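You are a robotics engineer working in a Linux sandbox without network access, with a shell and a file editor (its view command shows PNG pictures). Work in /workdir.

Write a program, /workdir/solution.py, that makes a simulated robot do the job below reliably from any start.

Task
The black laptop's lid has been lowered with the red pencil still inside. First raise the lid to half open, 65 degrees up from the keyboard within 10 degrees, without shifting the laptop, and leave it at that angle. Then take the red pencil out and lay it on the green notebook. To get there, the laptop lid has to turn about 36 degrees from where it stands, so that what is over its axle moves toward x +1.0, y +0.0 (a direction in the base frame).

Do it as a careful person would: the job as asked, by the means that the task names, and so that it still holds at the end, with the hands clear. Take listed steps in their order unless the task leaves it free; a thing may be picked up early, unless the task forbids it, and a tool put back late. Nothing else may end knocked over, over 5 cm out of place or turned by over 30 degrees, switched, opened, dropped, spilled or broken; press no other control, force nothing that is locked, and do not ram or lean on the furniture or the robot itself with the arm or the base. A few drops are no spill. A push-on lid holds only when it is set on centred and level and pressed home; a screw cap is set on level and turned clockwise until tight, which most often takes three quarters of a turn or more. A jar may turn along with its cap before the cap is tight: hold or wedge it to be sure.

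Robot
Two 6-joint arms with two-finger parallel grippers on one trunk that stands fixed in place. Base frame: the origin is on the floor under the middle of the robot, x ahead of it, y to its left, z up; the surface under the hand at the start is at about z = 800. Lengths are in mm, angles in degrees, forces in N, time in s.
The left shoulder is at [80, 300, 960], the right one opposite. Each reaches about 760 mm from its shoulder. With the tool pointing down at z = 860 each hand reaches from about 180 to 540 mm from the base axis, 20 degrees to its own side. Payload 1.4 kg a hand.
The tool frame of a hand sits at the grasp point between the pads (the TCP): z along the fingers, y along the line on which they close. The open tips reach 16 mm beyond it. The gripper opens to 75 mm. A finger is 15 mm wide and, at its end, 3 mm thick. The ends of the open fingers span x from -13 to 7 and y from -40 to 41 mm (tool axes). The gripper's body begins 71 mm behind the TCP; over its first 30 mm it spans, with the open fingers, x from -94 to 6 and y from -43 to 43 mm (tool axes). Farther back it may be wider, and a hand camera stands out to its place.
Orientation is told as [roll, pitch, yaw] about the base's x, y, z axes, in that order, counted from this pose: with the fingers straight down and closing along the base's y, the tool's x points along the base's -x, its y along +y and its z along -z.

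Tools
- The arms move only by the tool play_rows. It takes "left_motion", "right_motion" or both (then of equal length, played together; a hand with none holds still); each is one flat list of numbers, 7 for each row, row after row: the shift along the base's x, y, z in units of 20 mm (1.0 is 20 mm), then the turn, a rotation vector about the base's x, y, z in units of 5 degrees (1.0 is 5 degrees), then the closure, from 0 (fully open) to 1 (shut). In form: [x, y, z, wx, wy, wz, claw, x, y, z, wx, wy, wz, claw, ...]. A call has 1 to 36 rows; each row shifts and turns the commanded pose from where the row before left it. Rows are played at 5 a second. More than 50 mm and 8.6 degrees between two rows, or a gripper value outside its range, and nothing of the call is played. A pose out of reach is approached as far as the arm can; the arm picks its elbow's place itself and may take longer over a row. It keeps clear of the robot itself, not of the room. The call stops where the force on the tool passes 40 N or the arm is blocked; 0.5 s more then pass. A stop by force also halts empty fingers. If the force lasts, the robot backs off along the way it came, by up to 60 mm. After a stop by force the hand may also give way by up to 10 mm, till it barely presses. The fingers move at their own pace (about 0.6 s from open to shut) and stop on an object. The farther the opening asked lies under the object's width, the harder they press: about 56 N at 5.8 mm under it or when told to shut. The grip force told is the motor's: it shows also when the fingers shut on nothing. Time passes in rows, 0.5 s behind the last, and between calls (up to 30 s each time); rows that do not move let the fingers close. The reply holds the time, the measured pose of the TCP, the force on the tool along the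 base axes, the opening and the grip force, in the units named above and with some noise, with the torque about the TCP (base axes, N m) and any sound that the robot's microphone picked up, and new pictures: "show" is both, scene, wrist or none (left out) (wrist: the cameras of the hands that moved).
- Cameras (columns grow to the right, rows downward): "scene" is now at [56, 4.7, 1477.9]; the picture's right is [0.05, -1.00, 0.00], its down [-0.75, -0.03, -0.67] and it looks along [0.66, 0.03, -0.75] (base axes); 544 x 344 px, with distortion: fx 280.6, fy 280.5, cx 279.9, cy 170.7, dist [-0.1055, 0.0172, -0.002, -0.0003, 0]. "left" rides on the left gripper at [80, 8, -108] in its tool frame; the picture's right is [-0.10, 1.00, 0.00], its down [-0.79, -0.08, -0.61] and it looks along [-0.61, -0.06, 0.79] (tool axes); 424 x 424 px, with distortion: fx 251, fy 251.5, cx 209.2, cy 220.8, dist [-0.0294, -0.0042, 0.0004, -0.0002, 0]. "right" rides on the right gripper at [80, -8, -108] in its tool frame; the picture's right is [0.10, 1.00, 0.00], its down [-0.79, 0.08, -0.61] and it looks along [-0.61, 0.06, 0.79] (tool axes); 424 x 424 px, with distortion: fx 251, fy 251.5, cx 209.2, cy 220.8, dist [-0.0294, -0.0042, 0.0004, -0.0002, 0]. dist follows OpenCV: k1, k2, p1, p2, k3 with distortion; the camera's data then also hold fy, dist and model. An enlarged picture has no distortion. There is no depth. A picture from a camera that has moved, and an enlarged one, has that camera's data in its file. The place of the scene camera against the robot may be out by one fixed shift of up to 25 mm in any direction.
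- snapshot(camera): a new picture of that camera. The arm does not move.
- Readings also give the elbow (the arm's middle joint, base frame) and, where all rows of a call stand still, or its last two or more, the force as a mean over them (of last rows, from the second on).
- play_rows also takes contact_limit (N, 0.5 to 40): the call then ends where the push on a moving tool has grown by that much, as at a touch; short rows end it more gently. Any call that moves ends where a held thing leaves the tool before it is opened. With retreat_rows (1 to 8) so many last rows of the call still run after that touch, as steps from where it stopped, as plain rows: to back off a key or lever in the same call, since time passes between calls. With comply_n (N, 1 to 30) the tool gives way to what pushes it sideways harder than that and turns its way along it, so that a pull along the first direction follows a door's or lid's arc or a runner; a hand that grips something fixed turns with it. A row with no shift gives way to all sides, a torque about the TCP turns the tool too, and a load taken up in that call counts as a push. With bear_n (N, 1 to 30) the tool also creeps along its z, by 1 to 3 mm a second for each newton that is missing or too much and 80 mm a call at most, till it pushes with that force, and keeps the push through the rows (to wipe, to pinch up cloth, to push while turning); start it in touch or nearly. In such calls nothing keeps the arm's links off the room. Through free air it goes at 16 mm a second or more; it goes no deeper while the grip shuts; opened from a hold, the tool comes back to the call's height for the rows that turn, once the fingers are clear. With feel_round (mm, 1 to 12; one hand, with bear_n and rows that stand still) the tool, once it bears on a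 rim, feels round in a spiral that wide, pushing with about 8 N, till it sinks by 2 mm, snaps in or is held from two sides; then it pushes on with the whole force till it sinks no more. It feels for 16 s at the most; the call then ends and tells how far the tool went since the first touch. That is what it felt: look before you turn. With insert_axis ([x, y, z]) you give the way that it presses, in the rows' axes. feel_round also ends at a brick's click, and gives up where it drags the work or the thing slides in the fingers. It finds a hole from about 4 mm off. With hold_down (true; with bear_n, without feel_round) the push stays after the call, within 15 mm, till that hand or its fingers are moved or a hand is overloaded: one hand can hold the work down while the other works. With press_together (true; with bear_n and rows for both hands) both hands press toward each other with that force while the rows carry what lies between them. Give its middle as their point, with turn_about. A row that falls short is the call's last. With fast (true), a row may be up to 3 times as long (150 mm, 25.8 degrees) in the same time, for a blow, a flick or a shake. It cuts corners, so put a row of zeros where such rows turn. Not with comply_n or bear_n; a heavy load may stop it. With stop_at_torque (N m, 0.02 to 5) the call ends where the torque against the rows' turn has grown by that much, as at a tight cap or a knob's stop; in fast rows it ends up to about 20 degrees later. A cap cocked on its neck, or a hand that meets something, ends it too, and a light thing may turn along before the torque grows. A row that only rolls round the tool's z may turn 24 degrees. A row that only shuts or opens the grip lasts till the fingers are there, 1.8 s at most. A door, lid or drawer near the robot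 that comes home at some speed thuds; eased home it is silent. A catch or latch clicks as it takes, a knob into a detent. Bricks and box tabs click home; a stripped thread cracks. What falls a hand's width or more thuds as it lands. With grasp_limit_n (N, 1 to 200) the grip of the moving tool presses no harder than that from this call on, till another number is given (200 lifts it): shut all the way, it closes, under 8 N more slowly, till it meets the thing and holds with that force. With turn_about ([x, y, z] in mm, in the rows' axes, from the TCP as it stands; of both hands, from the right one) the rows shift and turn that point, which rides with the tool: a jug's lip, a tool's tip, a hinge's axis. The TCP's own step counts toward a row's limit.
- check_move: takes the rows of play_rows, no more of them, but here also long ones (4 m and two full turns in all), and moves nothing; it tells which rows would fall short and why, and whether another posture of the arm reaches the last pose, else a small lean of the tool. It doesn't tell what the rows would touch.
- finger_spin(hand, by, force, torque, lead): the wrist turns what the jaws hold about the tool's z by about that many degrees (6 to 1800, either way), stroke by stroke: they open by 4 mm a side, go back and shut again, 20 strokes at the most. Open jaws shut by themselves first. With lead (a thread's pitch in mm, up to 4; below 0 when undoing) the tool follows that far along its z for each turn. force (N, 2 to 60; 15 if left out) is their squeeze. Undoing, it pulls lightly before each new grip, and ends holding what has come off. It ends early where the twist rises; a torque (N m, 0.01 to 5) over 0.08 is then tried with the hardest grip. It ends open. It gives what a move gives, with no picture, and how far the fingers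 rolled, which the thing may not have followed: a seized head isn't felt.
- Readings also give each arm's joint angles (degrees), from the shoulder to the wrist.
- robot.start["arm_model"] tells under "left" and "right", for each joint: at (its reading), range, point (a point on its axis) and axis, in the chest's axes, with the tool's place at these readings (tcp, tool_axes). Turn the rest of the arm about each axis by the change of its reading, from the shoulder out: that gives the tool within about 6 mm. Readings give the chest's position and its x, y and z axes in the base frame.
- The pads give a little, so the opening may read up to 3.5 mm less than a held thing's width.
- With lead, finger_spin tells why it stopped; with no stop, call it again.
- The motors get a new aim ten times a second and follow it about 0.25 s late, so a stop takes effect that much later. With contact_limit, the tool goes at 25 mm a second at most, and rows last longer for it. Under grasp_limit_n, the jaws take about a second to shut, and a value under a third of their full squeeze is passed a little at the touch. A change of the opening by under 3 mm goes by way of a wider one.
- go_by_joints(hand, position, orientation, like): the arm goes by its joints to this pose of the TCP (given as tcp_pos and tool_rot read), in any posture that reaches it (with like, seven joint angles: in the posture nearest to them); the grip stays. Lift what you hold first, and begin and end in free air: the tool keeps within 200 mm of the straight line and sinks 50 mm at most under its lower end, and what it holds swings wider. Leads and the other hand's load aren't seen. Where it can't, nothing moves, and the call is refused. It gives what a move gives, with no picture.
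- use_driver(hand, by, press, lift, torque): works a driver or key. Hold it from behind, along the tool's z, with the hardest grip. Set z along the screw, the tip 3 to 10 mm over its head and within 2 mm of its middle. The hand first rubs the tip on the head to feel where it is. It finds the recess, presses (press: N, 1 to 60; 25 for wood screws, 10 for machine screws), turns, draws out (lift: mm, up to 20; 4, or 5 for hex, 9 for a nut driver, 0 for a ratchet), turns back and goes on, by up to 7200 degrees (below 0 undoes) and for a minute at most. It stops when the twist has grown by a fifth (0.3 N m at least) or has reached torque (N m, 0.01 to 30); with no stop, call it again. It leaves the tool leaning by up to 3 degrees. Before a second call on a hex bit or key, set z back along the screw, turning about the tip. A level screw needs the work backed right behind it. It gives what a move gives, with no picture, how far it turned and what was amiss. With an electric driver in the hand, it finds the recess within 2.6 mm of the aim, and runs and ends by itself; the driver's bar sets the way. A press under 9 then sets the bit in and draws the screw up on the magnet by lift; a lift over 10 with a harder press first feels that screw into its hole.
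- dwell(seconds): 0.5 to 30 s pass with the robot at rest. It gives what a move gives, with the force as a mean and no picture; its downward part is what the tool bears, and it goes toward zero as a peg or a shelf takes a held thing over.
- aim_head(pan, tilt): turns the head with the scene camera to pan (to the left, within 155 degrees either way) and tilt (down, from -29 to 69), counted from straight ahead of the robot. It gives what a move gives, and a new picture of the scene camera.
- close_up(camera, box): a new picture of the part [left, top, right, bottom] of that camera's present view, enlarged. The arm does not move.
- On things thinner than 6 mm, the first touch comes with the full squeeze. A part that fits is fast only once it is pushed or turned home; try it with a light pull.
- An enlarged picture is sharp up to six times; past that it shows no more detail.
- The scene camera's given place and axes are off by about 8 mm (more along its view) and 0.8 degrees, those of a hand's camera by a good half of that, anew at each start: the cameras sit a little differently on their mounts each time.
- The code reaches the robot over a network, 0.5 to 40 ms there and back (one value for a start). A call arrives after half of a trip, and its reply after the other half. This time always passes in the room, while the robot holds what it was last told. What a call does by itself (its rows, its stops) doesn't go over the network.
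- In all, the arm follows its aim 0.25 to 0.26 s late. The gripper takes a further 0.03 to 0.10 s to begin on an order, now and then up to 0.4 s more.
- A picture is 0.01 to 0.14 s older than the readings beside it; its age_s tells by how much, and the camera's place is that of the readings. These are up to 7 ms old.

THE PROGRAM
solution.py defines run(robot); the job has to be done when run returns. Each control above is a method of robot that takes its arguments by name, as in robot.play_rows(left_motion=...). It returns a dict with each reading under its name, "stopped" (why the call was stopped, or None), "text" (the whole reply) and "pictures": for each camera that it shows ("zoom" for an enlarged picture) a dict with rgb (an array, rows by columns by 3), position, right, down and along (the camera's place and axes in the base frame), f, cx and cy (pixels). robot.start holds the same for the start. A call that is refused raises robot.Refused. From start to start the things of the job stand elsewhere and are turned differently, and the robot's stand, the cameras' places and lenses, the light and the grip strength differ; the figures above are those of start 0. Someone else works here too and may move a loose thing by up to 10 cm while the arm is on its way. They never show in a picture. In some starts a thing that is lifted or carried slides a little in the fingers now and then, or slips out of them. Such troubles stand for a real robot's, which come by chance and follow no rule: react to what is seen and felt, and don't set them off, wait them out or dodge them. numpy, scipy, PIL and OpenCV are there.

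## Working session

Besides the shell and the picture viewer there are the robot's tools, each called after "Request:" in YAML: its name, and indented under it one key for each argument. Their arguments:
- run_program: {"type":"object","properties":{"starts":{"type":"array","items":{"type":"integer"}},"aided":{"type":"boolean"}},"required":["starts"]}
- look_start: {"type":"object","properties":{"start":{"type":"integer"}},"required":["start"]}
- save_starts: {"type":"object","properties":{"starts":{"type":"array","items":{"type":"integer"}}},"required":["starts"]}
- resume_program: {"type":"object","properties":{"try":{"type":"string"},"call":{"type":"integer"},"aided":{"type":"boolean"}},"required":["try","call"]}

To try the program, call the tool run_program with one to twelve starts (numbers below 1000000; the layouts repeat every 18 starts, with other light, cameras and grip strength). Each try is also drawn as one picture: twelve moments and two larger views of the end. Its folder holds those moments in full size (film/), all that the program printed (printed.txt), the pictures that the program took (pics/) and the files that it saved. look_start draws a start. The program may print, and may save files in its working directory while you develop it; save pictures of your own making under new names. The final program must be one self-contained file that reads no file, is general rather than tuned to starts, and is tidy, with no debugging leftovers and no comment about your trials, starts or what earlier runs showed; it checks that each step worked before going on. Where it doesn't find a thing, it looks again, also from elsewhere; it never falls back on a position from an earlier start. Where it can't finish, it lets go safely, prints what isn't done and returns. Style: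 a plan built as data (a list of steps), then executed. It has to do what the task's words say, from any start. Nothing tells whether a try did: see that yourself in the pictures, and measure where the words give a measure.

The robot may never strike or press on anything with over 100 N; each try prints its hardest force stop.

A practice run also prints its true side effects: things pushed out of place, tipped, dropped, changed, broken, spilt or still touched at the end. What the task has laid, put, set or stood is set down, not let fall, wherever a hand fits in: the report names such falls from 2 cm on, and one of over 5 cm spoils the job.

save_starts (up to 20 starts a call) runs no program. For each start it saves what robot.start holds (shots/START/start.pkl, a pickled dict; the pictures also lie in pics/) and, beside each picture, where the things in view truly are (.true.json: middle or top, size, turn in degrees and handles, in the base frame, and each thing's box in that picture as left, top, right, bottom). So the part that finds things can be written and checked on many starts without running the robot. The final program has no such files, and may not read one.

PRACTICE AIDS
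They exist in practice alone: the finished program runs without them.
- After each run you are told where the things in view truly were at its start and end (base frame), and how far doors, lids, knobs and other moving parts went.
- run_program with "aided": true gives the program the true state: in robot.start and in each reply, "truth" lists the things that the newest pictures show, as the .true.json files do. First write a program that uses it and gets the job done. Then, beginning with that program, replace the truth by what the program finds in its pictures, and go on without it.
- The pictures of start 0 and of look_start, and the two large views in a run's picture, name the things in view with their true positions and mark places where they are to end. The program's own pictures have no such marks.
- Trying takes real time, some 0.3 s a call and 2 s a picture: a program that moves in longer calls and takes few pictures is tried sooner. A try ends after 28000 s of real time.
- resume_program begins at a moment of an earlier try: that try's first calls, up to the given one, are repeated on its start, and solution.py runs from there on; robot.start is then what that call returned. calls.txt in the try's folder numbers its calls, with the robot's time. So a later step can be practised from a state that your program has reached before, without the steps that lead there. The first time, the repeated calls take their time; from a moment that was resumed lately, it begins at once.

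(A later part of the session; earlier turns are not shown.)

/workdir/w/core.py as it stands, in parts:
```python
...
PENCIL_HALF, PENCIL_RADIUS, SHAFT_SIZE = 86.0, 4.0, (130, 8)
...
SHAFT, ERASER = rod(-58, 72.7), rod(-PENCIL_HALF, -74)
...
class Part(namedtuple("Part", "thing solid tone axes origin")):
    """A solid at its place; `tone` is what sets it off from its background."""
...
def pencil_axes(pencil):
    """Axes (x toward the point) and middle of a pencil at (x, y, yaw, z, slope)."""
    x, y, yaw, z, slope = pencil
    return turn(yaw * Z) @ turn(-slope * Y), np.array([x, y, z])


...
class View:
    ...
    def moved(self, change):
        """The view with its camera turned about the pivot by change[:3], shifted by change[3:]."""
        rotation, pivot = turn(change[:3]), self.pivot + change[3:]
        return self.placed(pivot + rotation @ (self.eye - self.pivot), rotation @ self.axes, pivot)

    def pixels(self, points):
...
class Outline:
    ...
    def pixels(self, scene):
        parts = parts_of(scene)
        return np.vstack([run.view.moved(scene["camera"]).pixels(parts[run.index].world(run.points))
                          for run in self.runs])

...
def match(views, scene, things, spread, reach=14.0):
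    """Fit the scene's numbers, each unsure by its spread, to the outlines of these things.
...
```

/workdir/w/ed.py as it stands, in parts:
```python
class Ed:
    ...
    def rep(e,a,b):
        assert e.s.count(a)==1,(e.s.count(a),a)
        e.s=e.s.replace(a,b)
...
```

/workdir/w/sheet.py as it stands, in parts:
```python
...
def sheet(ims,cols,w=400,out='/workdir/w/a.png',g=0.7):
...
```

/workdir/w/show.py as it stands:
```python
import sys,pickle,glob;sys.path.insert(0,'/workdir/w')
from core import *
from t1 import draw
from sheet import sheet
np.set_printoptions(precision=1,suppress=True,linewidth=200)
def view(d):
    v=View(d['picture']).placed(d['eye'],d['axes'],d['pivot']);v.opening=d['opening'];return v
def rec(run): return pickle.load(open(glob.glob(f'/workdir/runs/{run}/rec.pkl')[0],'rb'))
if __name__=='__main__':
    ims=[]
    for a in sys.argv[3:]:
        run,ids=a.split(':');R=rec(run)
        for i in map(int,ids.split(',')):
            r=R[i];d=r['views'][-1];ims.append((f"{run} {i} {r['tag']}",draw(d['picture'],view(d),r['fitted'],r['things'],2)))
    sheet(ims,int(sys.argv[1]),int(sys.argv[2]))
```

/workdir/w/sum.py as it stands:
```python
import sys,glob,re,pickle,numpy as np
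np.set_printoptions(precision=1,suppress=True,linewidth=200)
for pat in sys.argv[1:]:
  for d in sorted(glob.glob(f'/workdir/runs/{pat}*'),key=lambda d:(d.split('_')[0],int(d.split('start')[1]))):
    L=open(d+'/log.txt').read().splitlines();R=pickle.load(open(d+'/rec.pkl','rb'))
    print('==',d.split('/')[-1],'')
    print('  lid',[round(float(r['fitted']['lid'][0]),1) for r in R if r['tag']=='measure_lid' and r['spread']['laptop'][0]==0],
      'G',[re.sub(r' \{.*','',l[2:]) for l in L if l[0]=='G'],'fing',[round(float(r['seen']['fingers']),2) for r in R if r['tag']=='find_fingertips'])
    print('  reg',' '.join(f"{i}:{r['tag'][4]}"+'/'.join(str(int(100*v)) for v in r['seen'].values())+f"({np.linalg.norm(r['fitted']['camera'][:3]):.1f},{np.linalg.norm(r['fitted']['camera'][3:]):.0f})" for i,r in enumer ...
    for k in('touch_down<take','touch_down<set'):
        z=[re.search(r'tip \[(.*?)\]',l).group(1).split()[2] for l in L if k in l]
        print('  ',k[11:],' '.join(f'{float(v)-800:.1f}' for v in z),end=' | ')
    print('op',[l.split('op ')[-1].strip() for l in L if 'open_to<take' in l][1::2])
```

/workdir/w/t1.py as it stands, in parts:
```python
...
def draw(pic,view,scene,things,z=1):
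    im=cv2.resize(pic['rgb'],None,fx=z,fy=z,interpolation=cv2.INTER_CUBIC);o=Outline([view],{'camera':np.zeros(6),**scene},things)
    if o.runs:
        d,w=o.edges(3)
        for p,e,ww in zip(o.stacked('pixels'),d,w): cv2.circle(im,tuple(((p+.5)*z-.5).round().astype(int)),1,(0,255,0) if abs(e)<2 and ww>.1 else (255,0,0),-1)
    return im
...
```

```bash
cd /workdir; sed -n 900,960p w/core.py; wc -l w/core.py; cat w/t1.py | head -50; cat w/sheet.py; ls runs | tail -20; python3 w/sum.py 010
```

```text
    Step("take the pencil", Job.take_pencil, "find the notebook"),
    Step("lay the pencil on the notebook", Job.lay_pencil, "find the notebook"),
    Step("check the pencil", Job.check_pencil, "find the notebook"),
    Step("check the laptop", Job.check_laptop, None),
]


def run(robot):
    job, names = Job(robot), [step.name for step in PLAN]
    index = setbacks = 0
    while index < len(PLAN):
        step = PLAN[index]
        try:
            step.action(job)
            index += 1
        except (Setback, robot.Refused) as trouble:
            print(f"Could not {step.name}: {trouble}.")
            job.withdraw()
            setbacks += 1
            if step.retry_from is None or setbacks > MOST_SETBACKS:
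                print("Not done: " + "; ".join(names[index:]) + ".")
                return
            index = names.index(step.retry_from)
    print(f"Done: the lid stands at {job.scene['lid'][0]:.0f} degrees and the pencil lies on the notebook.")
923 w/core.py
import sys,glob,pickle,time;sys.path.insert(0,'/workdir/w')
from core import *
from sheet import sheet
np.set_printoptions(precision=1,suppress=True,linewidth=200)
def draw(pic,view,scene,things,z=1):
    im=cv2.resize(pic['rgb'],None,fx=z,fy=z,interpolation=cv2.INTER_CUBIC);o=Outline([view],{'camera':np.zeros(6),**scene},things)
    if o.runs:
        d,w=o.edges(3)
        for p,e,ww in zip(o.stacked('pixels'),d,w): cv2.circle(im,tuple(((p+.5)*z-.5).round().astype(int)),1,(0,255,0) if abs(e)<2 and ww>.1 else (255,0,0),-1)
    return im
def load(s):
    o=pickle.load(open(f'/workdir/runs/006_start{s}/out.pkl','rb'));T={};out={}
    for t,r in o:
        for x in r.get('truth',[]): T[x['name']]=x
        if r.get('pictures'): out.setdefault(t,(r,dict(T)))
    return out
if __name__=='__main__':
  ims=[]
  for s in range(18):
    d=pickle.load(open(f'/workdir/shots/{s}/start.pkl','rb'));import json
    T={t['name']:t for t in json.load(open(glob.glob(f'/workdir/shots/{s}/pics/*scene.true.json')[0]))['things']}
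    pic=d['pictures']['scene'];v=View(pic);t0=time.time()
    L=find_patches(v,'dark',DECK,(260,400),(550,0),450)[0];N=find_patches(v,'green',COVER,2*NOTEBOOK_HALF,(550,0),450)[0];t1=time.time()
    hinge=from_local(L,np.array([120.,0,0]))
    sc,sup=match([v],{'laptop':[*hinge[:2],L[2]],'lid':[29]},('laptop','lid'),{'laptop':(20,20,6),'lid':(3,),'camera':(.8,.8,0,0,0,15)},8)
    print(s,L,N,sc['laptop'],sc['lid'],sc['camera'],{k:round(float(x),2) for k,x in sup.items()},T['laptop lid']['pivot'],T['notebook']['centre'],T['notebook']['yaw'],round(t1-t0,1),round(time.time()-t1,1))
import pickle,cv2,numpy as np,sys
def sheet(ims,cols,w=400,out='/workdir/w/a.png',g=0.7):
    T=[]
    for t,im in ims:
        im=((im[:,:,::-1]/255.)**g*255).astype(np.uint8)
        s=w/im.shape[1];im=cv2.resize(im,None,fx=s,fy=s,interpolation=cv2.INTER_AREA if s<1 else cv2.INTER_CUBIC)
        im=np.ascontiguousarray(im[:,:w]);cv2.putText(im,t,(4,16),0,.5,(0,255,255),1);T.append(im)
    rows=[]
    for i in range(0,len(T),cols):
        r=T[i:i+cols];h=max(x.shape[0] for x in r)
        R=np.zeros((h,w*cols,3),np.uint8)
        for j,x in enumerate(r): R[:x.shape[0],j*w:j*w+x.shape[1]]=x
        rows.append(R)
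    cv2.imwrite(out,np.vstack(rows))
if __name__=='__main__':
    o=pickle.load(open(sys.argv[1]+'/out.pkl','rb'))
    cols=int(sys.argv[2]);w=int(sys.argv[3]);tags=sys.argv[4:]
    ims=[(f'{i} {t} {c}',p['rgb']) for i,(t,r) in enumerate(o) for c,p in r.get('pictures',{}).items() if not tags or t in tags or f'{t}:{c}' in tags or str(i) in tags]
    sheet(ims,cols,w)
008_start12
008_start5
008_start7
008_start8
009_start20
009_start22
009_start24
009_start27
009_start28
009_start31
009_start32
009_start33
009_start34
009_start35
010_start33
010_start36
010_start37
010_start39
010_start43
010_start48
== 010_start33 
  lid [46.0, 60.9, 64.1] G ['right (-8, 1, 42)', 'right (10, 1, 42)', 'left (-8, 1, 42)'] fing [0.96, 0.91, 0.96, 0.93]
  reg 9:r79/93(1.6,9) 10:r90/72(1.0,7) 20:t84/61/84/81/42(1.5,6) 21:t84/53/79/96/6(0.9,0) 22:t79/44/77/85/0(0.1,1) 26:t64/20/91/82/57(1.2,5) 27:t74/0/63/66/58(0.6,2) 28:t80/40/77/88/62(0.3,1) 32:t93/61/65/45/79(2.6,8) 33:t87/58/52/72/77(0.6,3) 34:t60/55/59/71/84(0.2,1) 35:l85/58/59(1.5,2) 36:l75/65/75(1.7,2) 37:l75/65/75(1.7,2)
   take 42.2 38.7 36.7 34.1 34.3 34.2 34.0 33.8 42.9 40.2 36.7 34.2 33.3 32.7 32.4 32.5 23.0 20.3 17.6 16.2 15.2 15.0 14.8 15.2 |    set 23.4 20.7 18.1 16.5 15.8 15.2 | op ['6.0', '5.9', '5.7']
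== 010_start36 
  lid [50.0, 61.3, 64.6] G ['left (-8, 1, 42)', 'left (-8, -1, 42)', 'left (-28, 1, 42)', 'left (10, 1, 42)', 'left (-8, 1, 30)'] fing [0.96, 0.98, 0.94, 0.91]
  reg 9:r88/86(5.3,11) 10:r92/65(3.5,8) 20:t91/66/86/94/44(5.5,14) 21:t74/55/75/95/13(0.8,2) 22:t82/38/72/95/0(0.1,0) 26:t65/55/86/88/88(1.2,4) 27:t69/55/68/92/75(0.8,2) 28:t63/0/82/96/57(0.6,2) 36:t78/55/84/88/86(0.4,2) 37:t71/27/72/92/62(1.1,2) 38:t60/33/73/93/76(1.0,5) 42:t74/33/85/95/90(2.8,3) 43:t50/0/63/97/81(0.9,3) 44:t40/0/52/96/88(0.5,3) 48:t92/38/91/100/84(2.5,5) 49:t51/38/49/98/88(1.0,2) 50:t52/44/51/97/97(0.2,2) 51:l82/77/98(1.6,4) 52:l73/81/100(1.7,4) 53:l88/82/94(1.5,3)
   take 40.4 38.5 36.9 34.7 34.3 34.2 34.5 34.3 11.2 10.6 10.3 10.0 9.7 9.7 9.4 9.2 9.0 8.7 7.6 12.3 10.7 8.3 5.6 5.2 3.0 0.3 -0.4 -1.4 24.4 22.2 19.3 16.9 14.6 13.9 13.7 13.5 13.3 |    set 26.4 22.8 20.4 18.6 15.9 14.9 13.8 | op ['6.0', '24.0', '23.8', '6.1']
== 010_start37 
  lid [49.2, 61.1, 64.3] G ['left (-8, 1, 42)', 'left (10, 1, 42)', 'left (-8, 1, 30)'] fing [0.93, 0.93, 0.96, 0.93]
  reg 9:r85/98(3.2,14) 10:r88/83(2.2,9) 20:t64/44/68/62/75(3.4,28) 21:t84/33/69/70/20(1.5,6) 22:t66/33/60/78/6(0.5,2) 26:t66/38/89/70/74(1.5,5) 27:t73/20/63/67/80(1.2,7) 28:t82/26/52/80/65(0.3,1) 32:t94/66/67/60/91(1.7,9) 33:t63/61/63/82/93(0.8,2) 34:t60/55/26/77/87(0.2,1) 35:l79/54/69(2.3,4) 36:l83/49/69(2.4,4) 37:l79/56/73(2.7,3)
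   take 42.3 40.2 37.2 35.1 34.1 32.6 32.5 32.3 31.9 31.8 41.8 40.6 37.9 35.8 33.8 30.9 29.0 23.7 20.7 18.5 17.4 15.2 14.7 14.5 14.3 14.1 |    set 22.9 20.6 18.0 16.2 14.8 14.2 | op ['6.0', '5.8', '5.7']
== 010_start39 
  lid [47.7, 60.8, 64.2] G ['right (-8, 1, 42)', 'right (10, 1, 42)', 'left (10, 1, 42)', 'right (-8, 1, 42)', 'left (-8, 1, 42)', 'right (-28, 1, 42)', 'left (30, 1, 42)'] fing [0.98, 0.96, 0.91, 0.84]
  reg 9:r83/91(2.5,6) 10:r82/81(1.0,5) 20:t75/55/79/70/80(1.4,1) 21:t78/50/72/74/0(0.9,1) 22:t76/44/66/74/0(0.2,2) 26:t48/27/76/79/83(0.5,5) 27:t43/0/85/100/60(0.5,2) 31:t53/0/83/90/70(5.1,13) 32:t46/6/78/80/57(0.7,4) 33:t53/40/63/88/52(0.7,3) 37:t79/66/13/0/89(0.4,3) 38:t44/72/0/0/74(0.9,1) 42:t67/72/0/0/95(1.0,5) 43:t67/66/0/0/84(0.5,4) 44:t43/50/0/0/88(0.2,1) 48:t84/61/78/0/88(0.4,1) 49:t44/61/0/0/83(0.7,1) 53:t84/0/0/0/98(0.4,6) 54:t72/0/0/0/95(0.4,4) 55:t56/0/0/0/90(0.1,2) 56:l96/0/0(0.4,0) 57:l94/0/0(1.1,2) 58:l96/0/0(0.4,2)
   take 41.2 38.7 36.6 34.3 34.4 34.2 34.0 34.0 24.2 20.9 18.4 16.9 15.1 15.0 14.8 14.7 14.4 25.0 21.4 20.3 18.1 15.4 14.3 14.2 14.1 13.9 |    set 24.2 21.9 20.4 17.5 15.7 14.2 | op ['5.9', '23.8', '24.2', '24.2', '5.4']
== 010_start43 
  lid [47.1, 60.1, 64.4] G ['right (-8, 1, 42)', 'right (-28, 1, 42)', 'right (-28, 1, 42)', 'right (-48, 1, 42)', 'right (-28, 1, 30)', 'left (-8, 1, 20)', 'right (30, 1, 30)', 'left (-8, -1, 42)', 'left (10, -1, 42)'] fing [0.99, 0.89, 0.96, 0.95]
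  reg 9:r94/91(3.3,12) 10:r89/87(1.1,15) 20:t85/66/80/90/93(0.9,15) 21:t84/61/74/96/0(0.9,2) 22:t70/44/76/96/0(0.1,1) 26:t86/61/82/93/80(1.3,3) 27:t41/55/76/95/88(1.1,1) 31:t81/50/80/94/90(0.4,1) 32:t51/55/66/88/93(1.2,1) 33:t31/55/65/96/85(0.2,1) 37:t82/55/77/97/84(1.2,4) 38:t43/33/71/100/53(1.3,5) 42:t65/61/82/95/89(0.4,2) 43:t46/61/76/88/90(0.3,2) 44:t28/44/87/100/70(0.6,1) 48:t54/50/82/85/92(3.9,19) 49:t47/38/71/75/92(0.9,3) 50:t41/44/78/26/91(0.6,2) 54:t61/55/83/96/90(1.0,2) 55:t50/0/87/94/66(0.6,2) 56:t50/0/86/0/53(0.2,1) 60:t57/5/88/94/82(0.8,6) 61:t44/0/83/94/50(0.9,10) 67:t60/5/98/90/87(0.4,1) 68:t47/0/86/90/58(1.6,8) 69:t43/0/34/92/71(0.4,3)
   take 45.0 40.9 39.3 37.6 34.6 34.4 34.3 34.4 34.2 7.5 5.0 2.2 1.4 1.2 1.1 1.0 |    set  | op ['6.3', '24.2', '24.2', '24.2', '23.8']
== 010_start48 
  lid [46.9, 59.7, 63.4, 64.4] G ['right (-8, 1, 42)', 'right (30, -1, 42)', 'right (10, 1, 42)', 'left (30, -1, 42)', 'right (-8, 1, 42)', 'right (30, -1, 42)', 'right (-28, 1, 42)', 'right (10, 1, 42)', 'right (30, 1, 42)'] fing [0.98, 0.93, 0.96, 0.94]
  reg 9:r87/89(3.5,13) 10:r90/69(2.4,19) 21:t79/61/71/91/71(1.4,17) 22:t77/50/68/88/80(1.2,1) 23:t77/38/77/93/31(0.2,1) 28:t28/0/85/88/77(1.7,3) 33:t44/50/83/85/87(1.8,3) 38:t47/0/90/94/86(3.7,22) 39:t38/0/80/91/74(1.3,7) 44:t47/61/89/89/98(1.8,3) 45:t27/44/82/77/89(0.4,3) 50:t30/12/88/76/66(0.6,1) 55:t58/61/87/91/95(0.2,1) 56:t41/55/71/91/86(0.3,3) 61:t48/50/86/93/86(0.3,1) 62:t23/61/76/85/68(0.3,3) 67:t50/55/85/83/86(0.1,1) 68:t38/0/76/93/75(1.0,0)
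   take 41.7 38.2 36.0 35.8 35.6 35.3 35.2 |    set  | op ['6.1', '24.0', '24.0', '24.0', '24.0']
```

```bash
cd /workdir; python3 w/show.py 3 1500 010_start43:27,32,33,38,43,44
```

```text
(no output)
```

View /workdir/w/a.png

```text
read_image /workdir/w/a.png failed: ret.returncode=1, ret.stderr=b'convert: the picture is 4500x3000 pixels; each side may be at most 4096\n'
```

```bash
cd /workdir; python3 w/show.py 3 600 010_start43:27,32,33,38,43,44
```

```text
(no output)
```

View /workdir/w/a.png

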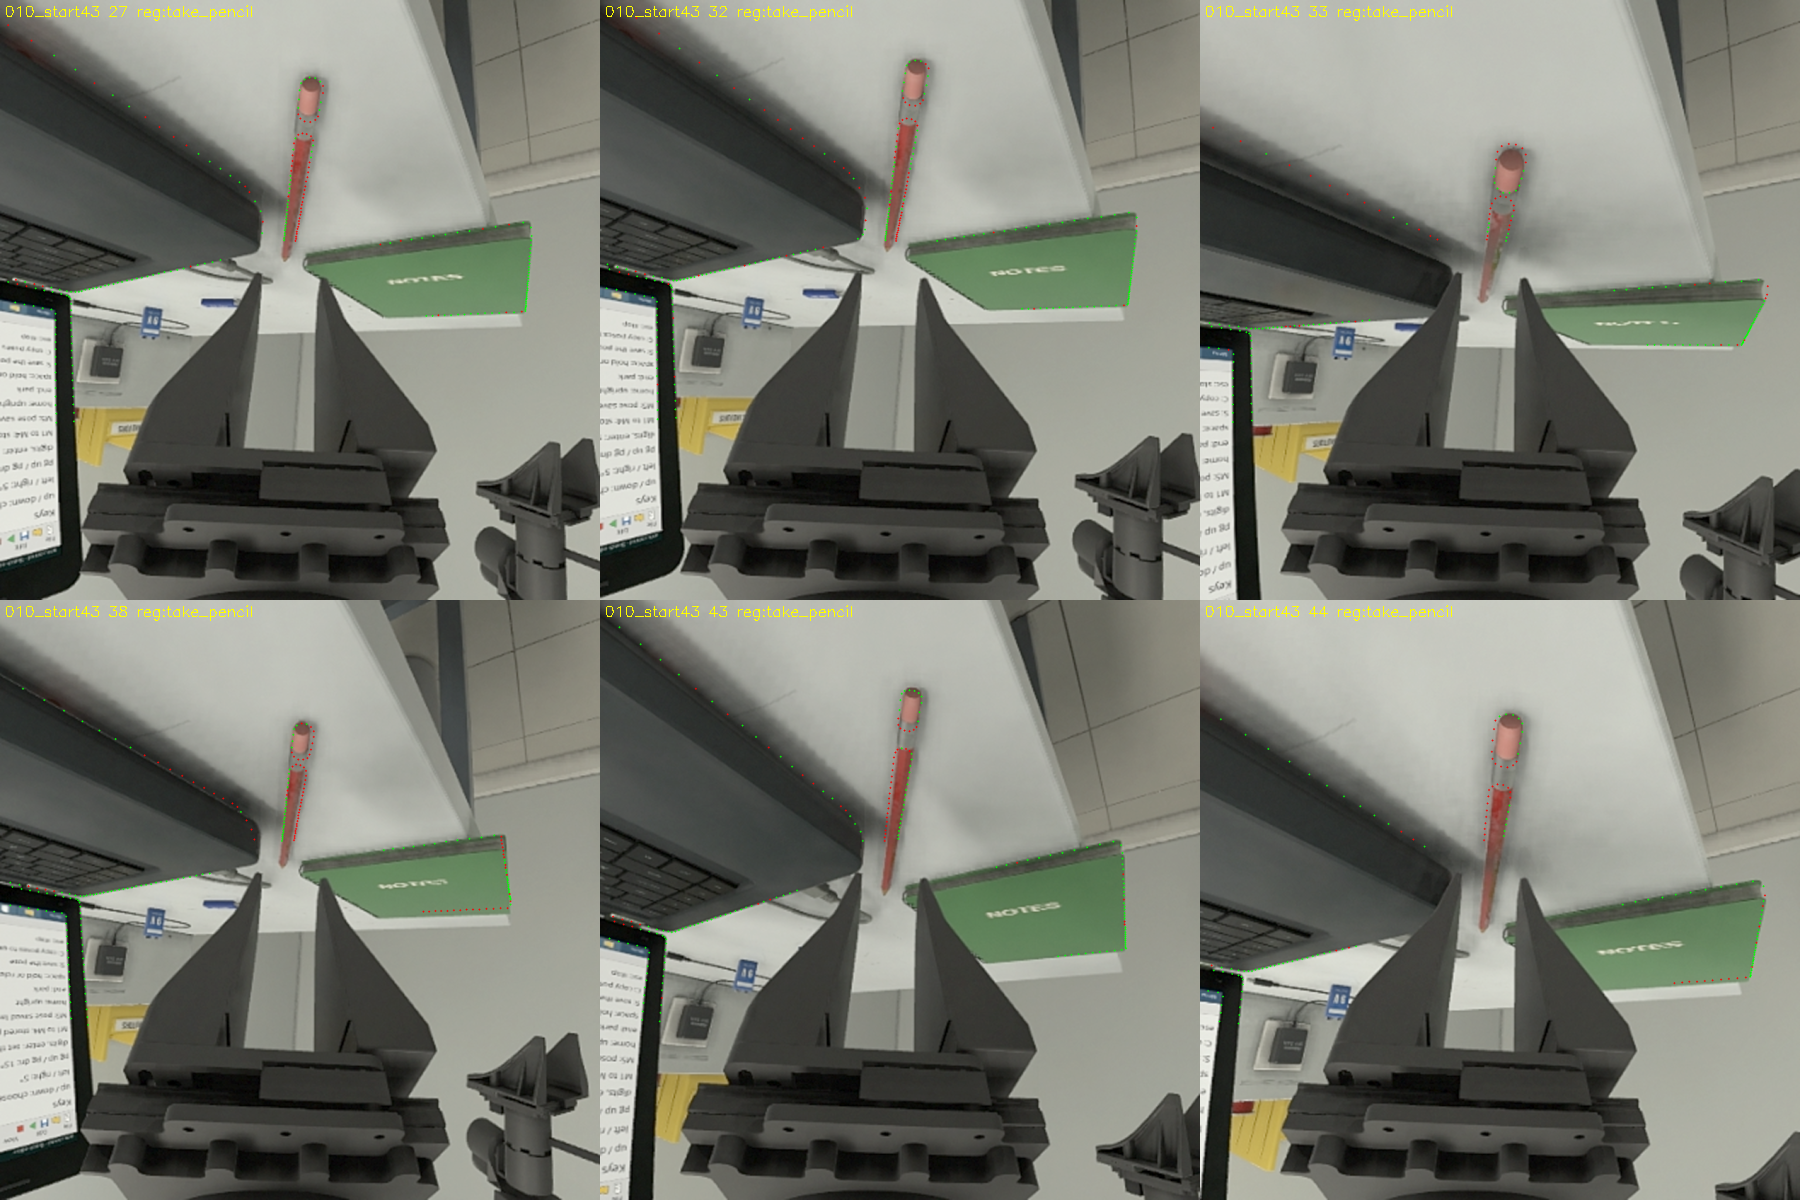

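```bash
cd /workdir; cat > w/zoom.py <<'E'
import sys;sys.path.insert(0,'/workdir/w')
from show import *
ims=[]
for a in sys.argv[3:]:
    run,ids=a.split(':');R=rec(run)
    for i in map(int,ids.split(',')):
        r=R[i];d=r['views'][-1];v=view(d);z=4
        im=draw(d['picture'],v,r['fitted'],r['things'],z)
        ax,m=pencil_axes(r['fitted']['pencil']);p=v.moved(r['fitted']['camera']).pixels(m+np.outer((-90,90),ax[:,0]))
        lo=np.clip(p.min(0)-22,0,None).astype(int);hi=(p.max(0)+22).astype(int)
        c=(lo[0]+hi[0])//2;w=max(hi[0]-lo[0],(hi[1]-lo[1])//3)//2;lo[0]=max(c-w,0);hi[0]=c+w
        t=cv2.resize(np.clip(v.tones['red']*150+50,0,255).astype(np.uint8),None,fx=z,fy=z,interpolation=cv2.INTER_CUBIC)[...,None].repeat(3,2)
        s=np.s_[lo[1]*z:hi[1]*z,lo[0]*z:hi[0]*z]
        ims.append((f"{run[4:]} {i} {r['seen']['pencil']:.2f}",np.hstack([im[s],t[s]])))
sheet(ims,int(sys.argv[1]),int(sys.argv[2]),g=1)
E
python3 w/zoom.py 5 360 010_start43:27,33,44,23,22 010_start48:28,45,62 010_start39:27,44
```

```text
Traceback (most recent call last):
  File "/workdir/w/zoom.py", line 9, in <module>
    ax,m=pencil_axes(r['fitted']['pencil']);p=v.moved(r['fitted']['camera']).pixels(m+np.outer((-90,90),ax[:,0]))
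                     ~~~~~~~~~~~^^^^^^^^^^
KeyError: 'pencil'
```

```bash
cd /workdir; python3 w/zoom.py 5 360 010_start43:27,33,44,21,22 010_start48:28,45,62 010_start39:27,44
```

```text
(no output)
```

View /workdir/w/a.png

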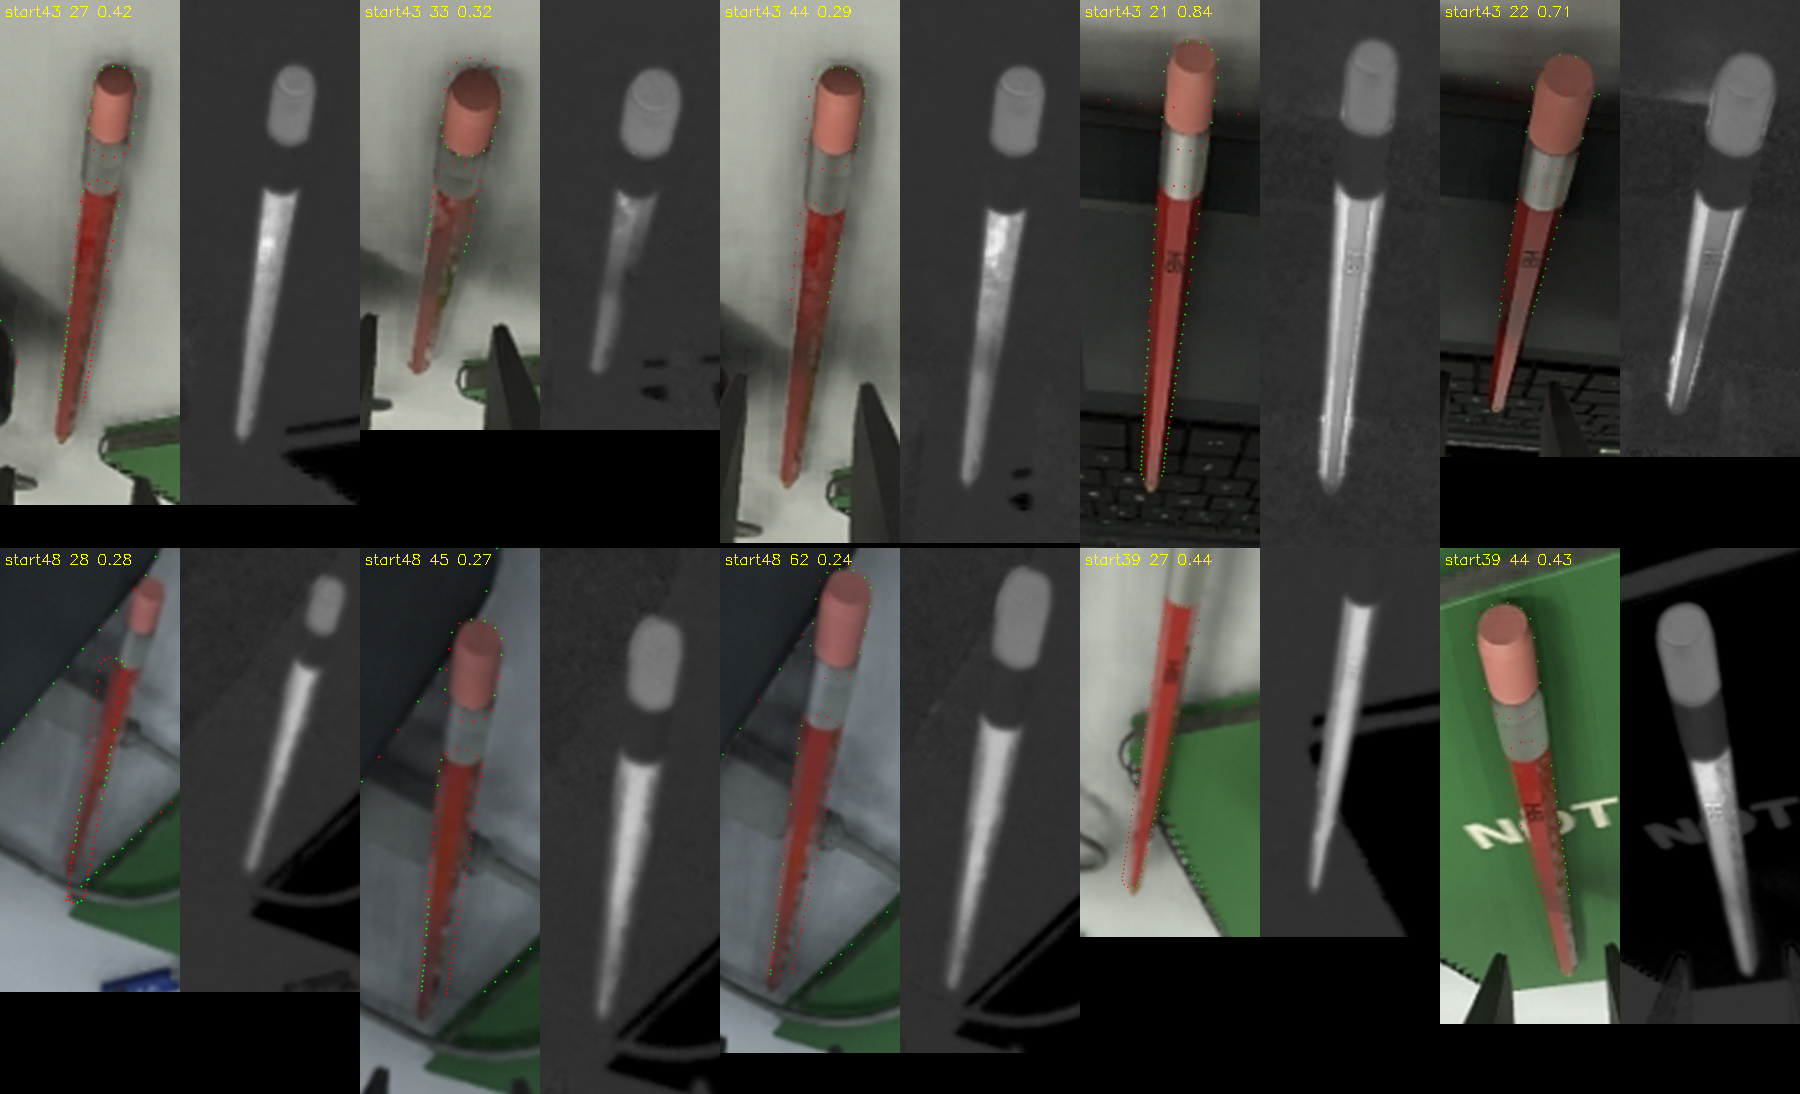

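```bash
cd /workdir; cat w/ed.py; cp w/core.py w/core_v1.py; cat > /tmp/e1.py <<'E'
import sys;sys.path.insert(0,'/workdir/w')
from ed import Ed
with Ed() as e:
    e.rep("        return (points - self.origin) @ self.axes\n","        return (points - self.origin) @ np.linalg.inv(self.axes).T\n")
    e.rep('''    """Axes (x toward the point) and middle of a pencil at (x, y, yaw, z, slope)."""
    x, y, yaw, z, slope = pencil
''','''    """Axes (x toward the point) and middle of a pencil at (x, y, yaw, z, slope, girth)."""
    x, y, yaw, z, slope, _ = pencil
''')
    e.rep('''        place = pencil_axes(scene["pencil"])
        parts += [Part("pencil", SHAFT, "red", *place), Part("eraser", ERASER, "red", *place)]
''','''        # The lacquer mirrors what it lies on, so only a share of the shaft's girth may look red.
        (axes, middle), girth = pencil_axes(scene["pencil"]), max(scene["pencil"][5], 0.4)
        parts += [Part("pencil", SHAFT, "red", axes * [1, girth, girth], middle),
                  Part("eraser", ERASER, "red", axes, middle)]
''')
    e.rep("heights[best] + PENCIL_RADIUS, slopes[best]])","heights[best] + PENCIL_RADIUS, slopes[best], 0.85])")
    e.rep('{"pencil": (4, 4, 2, 0, 0)}','{"pencil": (4, 4, 2, 0, 0, 0.1)}')
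    e.rep("COVER + PENCIL_RADIUS, 0))","COVER + PENCIL_RADIUS, 0, 1))")
    e.rep("look.pencil_spread, 1.5, 0, 0)}","look.pencil_spread, 1.5, 0, 0, 0.15)}")
E
python3 /tmp/e1.py; cat > w/refit.py <<'E'
import sys;sys.path.insert(0,'/workdir/w')
from show import *
from multiprocessing import Pool
import core
def job(d):
    R=rec(d);out=[];g=.85
    for i,r in enumerate(R):
        if r['tag']!='reg:take_pencil': continue
        if r['spread']['camera'][0]==4: g=.85
        sc=dict(r['scene']);sc['pencil']=np.r_[sc['pencil'][:5],g];sp=dict(r['spread']);sp['pencil']=(*sp['pencil'][:3],*eval(sys.argv[1]))
        f,s=match([view(v) for v in r['views']],sc,r['things'],sp);g=f['pencil'][5]
        out.append(f"{i}:{int(100*r['seen']['pencil'])}>{int(100*s['pencil'])}/e{int(100*s['eraser'])} g{g:.2f}"+(f" z{f['pencil'][3]-sc['pencil'][3]:+.0f} s{f['pencil'][4]-sc['pencil'][4]:+.0f}" if sp['pencil'][3] else ''))
    return d+' '+' | '.join(out)
if __name__=='__main__':
    D=[d.split('/')[-1] for p in sys.argv[2:] for d in sorted(glob.glob(f'/workdir/runs/{p}*'))]
    for o in Pool().map(job,D): print(o)
E
nproc; time python3 w/refit.py "(0,0,.15)" 010 009
```

```text
class Ed:
    def __enter__(e): e.s=open('/workdir/w/core.py').read();return e
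    def __exit__(e,t,*a):
        if t is None: open('/workdir/w/core.py','w').write(e.s)
    def rep(e,a,b):
        assert e.s.count(a)==1,(e.s.count(a),a)
        e.s=e.s.replace(a,b)
    def span(e,a,b,new):
        i=e.s.index(a);j=e.s.index(b,i);e.s=e.s[:i]+new+e.s[j:]
2
010_start33 20:84>84/e50 g1.03 | 21:84>73/e53 g1.03 | 22:79>81/e27 g0.99 | 26:64>79/e38 g1.04 | 27:74>75/e6 g1.01 | 28:80>82/e33 g0.99 | 32:93>89/e61 g0.97 | 33:87>87/e66 g0.96 | 34:60>77/e50 g0.94
010_start36 20:91>91/e66 g1.01 | 21:74>76/e50 g1.01 | 22:82>79/e33 g0.99 | 26:65>93/e77 g0.81 | 27:69>82/e61 g0.85 | 28:63>84/e0 g0.86 | 36:78>85/e66 g0.81 | 37:71>82/e33 g0.87 | 38:60>80/e33 g0.87 | 42:74>94/e53 g0.87 | 43:50>73/e0 g0.94 | 44:40>44/e0 g0.93 | 48:92>90/e66 g0.89 | 49:51>92/e33 g0.86 | 50:52>79/e38 g0.82
010_start37 20:64>67/e44 g1.00 | 21:84>84/e27 g1.00 | 22:66>80/e44 g0.97 | 26:66>65/e33 g1.01 | 27:73>63/e20 g1.00 | 28:82>82/e26 g0.99 | 32:94>90/e66 g0.94 | 33:63>80/e50 g0.92 | 34:60>72/e50 g0.90
010_start39 20:75>85/e55 g1.05 | 21:78>78/e55 g1.03 | 22:76>76/e22 g0.99 | 26:48>67/e38 g0.78 | 27:43>42/e0 g0.78 | 31:53>85/e0 g0.74 | 32:46>73/e6 g0.68 | 33:53>86/e13 g0.74 | 37:79>92/e77 g0.92 | 38:44>60/e50 g0.87 | 42:67>98/e61 g0.90 | 43:67>79/e38 g0.89 | 44:43>78/e72 g0.88 | 48:84>89/e72 g0.91 | 49:44>79/e61 g0.86 | 53:84>98/e0 g0.90 | 54:72>94/e0 g0.91 | 55:56>81/e0 g0.88
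010_start43 20:85>89/e61 g1.03 | 21:84>89/e61 g1.01 | 22:70>74/e55 g0.99 | 26:86>91/e55 g0.76 | 27:41>90/e55 g0.78 | 31:81>98/e44 g0.75 | 32:51>92/e50 g0.77 | 33:31>52/e55 g0.83 | 37:82>91/e66 g0.75 | 38:43>82/e55 g0.78 | 42:65>92/e72 g0.77 | 43:46>100/e55 g0.78 | 44:28>85/e33 g0.78 | 48:54>97/e50 g0.75 | 49:47>97/e38 g0.76 | 50:41>87/e44 g0.80 | 54:61>97/e44 g0.76 | 55:50>92/e0 g0.78 | 56:50>97/e0 g0.79 | 60:57>88/e5 g0.74 | 61:44>91/e6 g0.76 | 67:60>100/e0 g0.73 | 68:47>94/e0 g0.72 | 69:43>82/e0 g0.74
010_start48 21:79>92/e61 g1.07 | 22:77>71/e61 g1.05 | 23:77>74/e50 g1.02 | 28:28>23/e0 g0.83 | 33:44>88/e66 g0.73 | 38:47>67/e33 g0.77 | 39:38>40/e0 g0.79 | 44:47>92/e55 g0.72 | 45:27>67/e61 g0.60 | 50:30>52/e6 g0.80 | 55:58>73/e50 g0.74 | 56:41>59/e66 g0.63 | 61:48>80/e55 g0.71 | 62:23>81/e55 g0.55 | 67:50>74/e55 g0.76 | 68:38>60/e0 g0.61
009_start20 20:74>60/e27 g1.00 | 21:69>71/e26 g1.03 | 22:78>75/e44 g0.99
009_start22 20:71>76/e44 g1.00 | 21:81>81/e50 g1.04 | 22:76>82/e44 g1.02
009_start24 20:91>88/e72 g1.01 | 21:82>80/e53 g1.00 | 22:73>73/e50 g0.98
009_start27 20:82>78/e50 g1.00 | 21:77>83/e61 g0.98 | 22:75>73/e61 g0.98
009_start28 20:83>93/e61 g1.03 | 21:82>82/e50 g1.02 | 22:84>81/e50 g1.00
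009_start31 20:83>79/e55 g1.05 | 21:80>75/e20 g1.03 | 22:76>74/e38 g0.99
009_start32 20:79>82/e61 g1.03 | 21:75>78/e66 g1.02 | 22:76>86/e38 g1.02
009_start33 
009_start34 20:83>71/e44 g1.00 | 21:81>81/e61 g1.01 | 22:84>75/e50 g0.98
009_start35 20:76>89/e61 g1.03 | 21:83>81/e50 g1.01 | 22:78>67/e44 g0.98
real	0m18.076s
user	0m32.951s
sys	0m0.203s
```

```bash
cd /workdir; time python3 w/refit.py "(3,2.5,.15)" 010 009_start2; grep -h "^G" runs/010_start48/log.txt | sed 's/array//g' | cut -c1-300 | head -4;  grep -h "^G" runs/010_start36/log.txt | sed 's/array//g' | cut -c1-300; cat runs/010_start36/printed.txt; ls runs/010_start36
```

```text
010_start33 20:84>91/e55 g1.03 z+0 s+0 | 21:84>78/e53 g1.02 z-0 s+1 | 22:79>78/e38 g0.97 z+1 s-1 | 26:64>80/e44 g1.04 z+0 s-1 | 27:74>79/e0 g1.01 z+1 s+1 | 28:80>87/e33 g0.97 z+1 s-1 | 32:93>88/e66 g0.97 z-1 s-1 | 33:87>84/e66 g0.97 z-0 s-0 | 34:60>82/e33 g0.93 z+1 s-1
010_start36 20:91>88/e66 g1.01 z+1 s+0 | 21:74>78/e50 g1.00 z+0 s+0 | 22:82>87/e27 g0.98 z+1 s-1 | 26:65>94/e83 g0.82 z-1 s-1 | 27:69>77/e61 g0.85 z+0 s-1 | 28:63>80/e0 g0.87 z+0 s-2 | 36:78>88/e77 g0.81 z+1 s-1 | 37:71>83/e44 g0.87 z-0 s+1 | 38:60>76/e33 g0.88 z-0 s+1 | 42:74>92/e46 g0.87 z+0 s+1 | 43:50>69/e0 g0.87 z+0 s+0 | 44:40>45/e0 g0.88 z-0 s+0 | 48:92>96/e55 g0.88 z-0 s+0 | 49:51>96/e44 g0.87 z-1 s-0 | 50:52>79/e38 g0.84 z-0 s+0
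010_start37 20:64>67/e44 g1.01 z-0 s-1 | 21:84>75/e50 g1.01 z+0 s+0 | 22:66>83/e33 g0.97 z-0 s+0 | 26:66>70/e16 g1.02 z-0 s-0 | 27:73>79/e0 g0.99 z+1 s+0 | 28:82>68/e26 g0.99 z-1 s+0 | 32:94>92/e66 g0.94 z+0 s-0 | 33:63>85/e50 g0.92 z+1 s-0 | 34:60>57/e50 g0.90 z-1 s+0
010_start39 20:75>87/e61 g1.06 z+1 s+1 | 21:78>72/e50 g1.03 z+0 s+0 | 22:76>73/e50 g0.97 z+1 s-1 | 26:48>60/e38 g0.80 z-0 s-0 | 27:43>61/e0 g0.77 z-1 s+1 | 31:53>85/e0 g0.74 z-0 s+1 | 32:46>76/e6 g0.68 z+0 s+1 | 33:53>78/e13 g0.74 z+0 s-0 | 37:79>93/e77 g0.92 z+0 s-0 | 38:44>67/e61 g0.87 z-2 s+1 | 42:67>97/e61 g0.90 z-0 s+1 | 43:67>83/e55 g0.89 z-0 s-0 | 44:43>78/e50 g0.86 z+0 s-0 | 48:84>88/e77 g0.91 z+0 s-0 | 49:44>79/e66 g0.86 z+0 s-0 | 53:84>98/e0 g0.90 z+0 s+0 | 54:72>94/e0 g0.91 z+0 s+0 | 55:56>83/e0 g0.87 z+1 s-0
010_start43 20:85>89/e66 g1.03 z+0 s+0 | 21:84>79/e50 g1.00 z+1 s+1 | 22:70>74/e50 g0.98 z-0 s-0 | 26:86>97/e44 g0.76 z+0 s-1 | 27:41>88/e55 g0.78 z+0 s-0 | 31:81>98/e61 g0.75 z+0 s-1 | 32:51>81/e55 g0.78 z+0 s-1 | 33:31>57/e55 g0.83 z+0 s-0 | 37:82>93/e50 g0.75 z+0 s-0 | 38:43>89/e22 g0.74 z-2 s+1 | 42:65>89/e66 g0.78 z-0 s-1 | 43:46>97/e44 g0.78 z-0 s+0 | 44:28>80/e44 g0.79 z-0 s+1 | 48:54>97/e55 g0.75 z-0 s+0 | 49:47>95/e38 g0.76 z+0 s+0 | 50:41>74/e38 g0.80 z-0 s+0 | 54:61>97/e61 g0.76 z+0 s+0 | 55:50>92/e0 g0.78 z-0 s-0 | 56:50>93/e0 g0.78 z+0 s-0 | 60:57>93/e0 g0.73 z+0 s-1 | 61:44>94/e11 g0.77 z+0 s+1 | 67:60>97/e0 g0.72 z+0 s-0 | 68:47>94/e0 g0.74 z-2 s-0 | 69:43>86/e0 g0.80 z-3 s-2
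010_start48 21:79>91/e55 g1.07 z+0 s+0 | 22:77>77/e61 g1.05 z+0 s+0 | 23:77>70/e44 g1.03 z-0 s-0 | 28:28>48/e0 g0.79 z+1 s+2 | 33:44>93/e55 g0.72 z-1 s-1 | 38:47>74/e27 g0.76 z+0 s+1 | 39:38>52/e0 g0.70 z-0 s-0 | 44:47>88/e44 g0.72 z-0 s-0 | 45:27>70/e66 g0.60 z-0 s-0 | 50:30>62/e0 g0.75 z+1 s+2 | 55:58>71/e61 g0.74 z+0 s+0 | 56:41>70/e55 g0.62 z-0 s-0 | 61:48>88/e66 g0.72 z-1 s-1 | 62:23>66/e55 g0.55 z-1 s+0 | 67:50>88/e50 g0.73 z-0 s-1 | 68:38>58/e0 g0.61 z-0 s-1
009_start20 20:74>64/e33 g1.00 z+0 s-0 | 21:69>73/e60 g1.03 z+1 s+1 | 22:78>74/e27 g0.97 z+0 s-1
009_start22 20:71>74/e44 g1.00 z+0 s+1 | 21:81>75/e44 g1.03 z+0 s+0 | 22:76>76/e55 g1.02 z-0 s-0
009_start24 20:91>86/e61 g1.02 z-0 s+0 | 21:82>82/e53 g1.01 z-0 s+1 | 22:73>74/e55 g0.99 z-1 s+0
009_start27 20:82>78/e27 g0.99 z-0 s-0 | 21:77>72/e55 g1.00 z-1 s+1 | 22:75>75/e50 g0.98 z-0 s-0
009_start28 20:83>97/e61 g1.03 z+0 s-0 | 21:82>82/e38 g1.02 z+1 s+0 | 22:84>81/e61 g1.00 z-0 s-0
G right (-8, 1, 42) {'laptop': ([ 631.7, -190.6,    0.2]), 'lid': ([64.5]), 'notebook': ([486.6, 178.8,   5.7]), 'pencil': ([ 442.2, -119.3,   -0.4,  835. ,    0. ])}
G right (30, -1, 42) {'laptop': ([ 631.7, -190.6,    0.2]), 'lid': ([64.5]), 'notebook': ([486.5, 178.8,   5.7]), 'pencil': ([506.4,  43.7, 210.4, 804. ,   0. ])}
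G right (10, 1, 42) {'laptop': ([ 631.7, -190.6,    0.2]), 'lid': ([64.5]), 'notebook': ([486.6, 178.8,   5.7]), 'pencil': ([478.8,  34. ,  28.7, 819.9, -10.5])}
G left (30, -1, 42) {'laptop': ([ 631.7, -190.6,    0.2]), 'lid': ([64.5]), 'notebook': ([486.6, 178.8,   5.6]), 'pencil': ([506. ,  43.6, 210.1, 804. ,   0. ])}
G left (-8, 1, 42) {'laptop': ([ 629.6, -114.6,    0.3]), 'lid': ([64.4]), 'notebook': ([394.6, 235.2,  79.3]), 'pencil': ([437.3, -43.5,   0.4, 835. ,   0. ])}
G left (-8, -1, 42) {'laptop': ([ 629.6, -114.6,    0.3]), 'lid': ([64.4]), 'notebook': ([394.6, 235.2,  79.3]), 'pencil': ([435.4, 115.8, 205. , 804. ,   0. ])}
G left (-28, 1, 42) {'laptop': ([ 629.6, -114.6,    0.3]), 'lid': ([64.4]), 'notebook': ([394.6, 235.2,  79.3]), 'pencil': ([421.8, 110.3,  25.2, 804. ,   0. ])}
G left (10, 1, 42) {'laptop': ([ 629.6, -114.6,    0.3]), 'lid': ([64.4]), 'notebook': ([394.7, 235.3,  79.3]), 'pencil': ([366.6, 218.6,  -5.5, 817. ,   0. ])}
G left (-8, 1, 30) {'laptop': ([ 629.6, -114.6,    0.3]), 'lid': ([64.4]), 'notebook': ([394.7, 235.2,  79.3]), 'pencil': ([417.2, 231.6,  -4.7, 817. ,   0. ])}
Could not lay the pencil on the notebook: TEST drop at [-214.5  188.9  858.8].
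Could not take the pencil: the fingers meet something 6 mm too high.
Could not lay the pencil on the notebook: TEST drop at [-259.   335.7  838.2].
Could not take the pencil: the pencil is not where it was seen.
Done: the lid stands at 64 degrees and the pencil lies on the notebook.
calls.txt
film
film.png
log.txt
pics
printed.txt
rec.pkl
solution.py
real	0m21.869s
user	0m34.670s
sys	0m0.184s
```

```bash
cd /workdir; cat > w/refit2.py <<'E'
import sys;sys.path.insert(0,'/workdir/w')
from show import *
from multiprocessing import Pool
def job(d):
    R=rec(d);out=[];last=-5
    for i,r in enumerate(R):
        if r['tag']!='fit_pencil': continue
        if i!=last+1: out.append('\n   ')
        last=i
        sc=dict(r['scene']);sc['pencil']=np.r_[sc['pencil'][:5],.85];sp={'pencil':eval(sys.argv[1])}
        f,s=match([view(v) for v in r['views']],sc,r['things'],sp,6);p=f['pencil']
        out.append(f"{i}:({p[0]:.0f},{p[1]:.0f},{p[2]:.0f},z{p[3]-800:.0f},g{p[5]:.2f}) {int(100*r['seen']['pencil'])}/{int(100*r['seen']['eraser'])}>{int(100*s['pencil'])}/{int(100*s['eraser'])} |")
    return d+' '.join(out)
if __name__=='__main__':
    D=[d.split('/')[-1] for p in sys.argv[2:] for d in sorted(glob.glob(f'/workdir/runs/{p}*'))]
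    for o in Pool().map(job,D): print(o)
E
python3 w/refit2.py "(4,4,2,0,0,.1)" 010_start36 010_start39 010_start48 010_start33 009_start2; python3 w/zoom.py 4 440 010_start48:25,26,27 010_start36:24,25 010_start39:24,25 2>&1 | tail -1
```

```text
010_start36
    18:(439,-43,0,z35,g0.95) 85/44>74/50 | 19:(451,-43,180,z35,g0.95) 79/16>74/11 | 
    24:(426,112,24,z4,g0.78) 46/22>76/22 | 25:(436,116,204,z4,g0.78) 55/5>78/0 | 
    30:(414,107,25,z4,g0.77) 42/5>85/11 | 31:(430,115,205,z4,g0.78) 51/5>79/0 | 32:(410,105,25,z4,g0.77) 44/22>84/55 | 33:(422,111,205,z4,g0.78) 52/44>83/22 | 34:(422,111,24,z4,g0.78) 70/11>82/27 | 35:(435,117,204,z4,g0.78) 57/5>82/5 | 
    40:(367,219,-5,z17,g0.90) 79/61>94/55 | 41:(381,217,175,z17,g0.90) 78/5>93/5 | 
    46:(415,232,-5,z17,g0.90) 82/50>94/55 | 47:(429,230,175,z17,g0.90) 93/0>93/0 | 
    55:(393,236,-10,z17,g0.90) 85/72>88/61 | 56:(404,233,170,z17,g0.89) 89/0>91/11 |
010_start39
    18:(484,-89,-1,z35,g0.91) 88/38>75/61 | 19:(496,-89,179,z35,g0.91) 83/5>73/0 | 
    24:(458,96,40,z17,g0.81) 61/50>89/61 | 25:(465,101,218,z16,g0.82) 53/33>91/27 | 
    29:(458,96,40,z17,g0.81) 70/55>88/61 | 30:(465,101,218,z16,g0.82) 50/33>87/27 | 
    35:(441,186,53,z17,g0.89) 85/66>89/66 | 36:(449,196,233,z17,g0.89) 89/0>92/5 | 
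    40:(441,186,53,z17,g0.89) 85/66>89/66 | 41:(450,197,233,z17,g0.89) 97/5>92/0 | 
    46:(441,186,53,z17,g0.89) 89/55>89/55 | 47:(449,196,233,z17,g0.89) 92/0>89/5 | 
    51:(441,186,53,z17,g0.89) 88/61>93/55 | 52:(449,196,233,z17,g0.89) 100/11>92/5 | 
    60:(435,204,64,z17,g0.92) 74/44>94/50 | 61:(441,217,244,z17,g0.92) 84/11>92/5 |
010_start48
    19:(442,-119,-1,z35,g0.93) 75/72>70/55 | 20:(455,-120,180,z35,g0.94) 78/11>73/11 | 
    25:(478,33,28,z21,g0.80) 51/61>85/66 | 26:(495,40,212,z11,g0.81) 44/0>67/0 | 27:(506,44,211,z4,g0.81) 55/5>82/11 | 
    30:(478,33,28,z21,g0.79) 56/50>88/61 | 31:(495,40,212,z11,g0.80) 50/0>64/11 | 32:(505,44,211,z4,g0.81) 56/5>80/5 | 
    35:(478,33,28,z21,g0.80) 51/66>85/66 | 36:(496,41,212,z11,g0.80) 43/0>71/0 | 37:(506,44,211,z4,g0.81) 58/0>78/0 | 
    41:(478,33,28,z21,g0.79) 56/50>87/72 | 42:(504,45,212,z11,g0.80) 46/5>76/0 | 43:(506,44,211,z4,g0.81) 53/5>80/5 | 
    47:(478,33,28,z21,g0.80) 52/61>84/55 | 48:(495,40,212,z11,g0.80) 51/0>65/0 | 49:(506,44,211,z4,g0.81) 55/5>84/5 | 
    52:(478,33,28,z21,g0.80) 58/55>87/55 | 53:(496,41,212,z11,g0.80) 44/0>67/0 | 54:(506,44,211,z4,g0.81) 48/5>84/5 | 
    58:(478,33,28,z21,g0.79) 56/61>83/55 | 59:(495,40,212,z11,g0.80) 48/0>60/11 | 60:(505,44,211,z4,g0.81) 53/11>82/11 | 
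    64:(478,33,28,z21,g0.80) 55/55>76/55 | 65:(495,40,212,z11,g0.80) 48/0>69/11 | 66:(506,44,211,z4,g0.81) 52/5>83/5 |
010_start33
    18:(472,-132,1,z35,g0.99) 85/55>82/44 | 19:(485,-132,181,z35,g0.99) 88/11>82/5 | 
    24:(451,-61,26,z35,g1.03) 78/50>92/50 | 25:(464,-54,206,z35,g1.03) 85/5>80/5 | 
    30:(420,95,-20,z17,g0.92) 84/72>89/66 | 31:(433,90,160,z17,g0.92) 84/0>92/0 | 
    39:(405,138,-1,z17,g0.96) 93/66>92/55 | 40:(420,138,179,z17,g0.96) 94/11>89/5 |
009_start20
009_start22
009_start24
009_start27
009_start28
ValueError: not enough values to unpack (expected 6, got 5)
```

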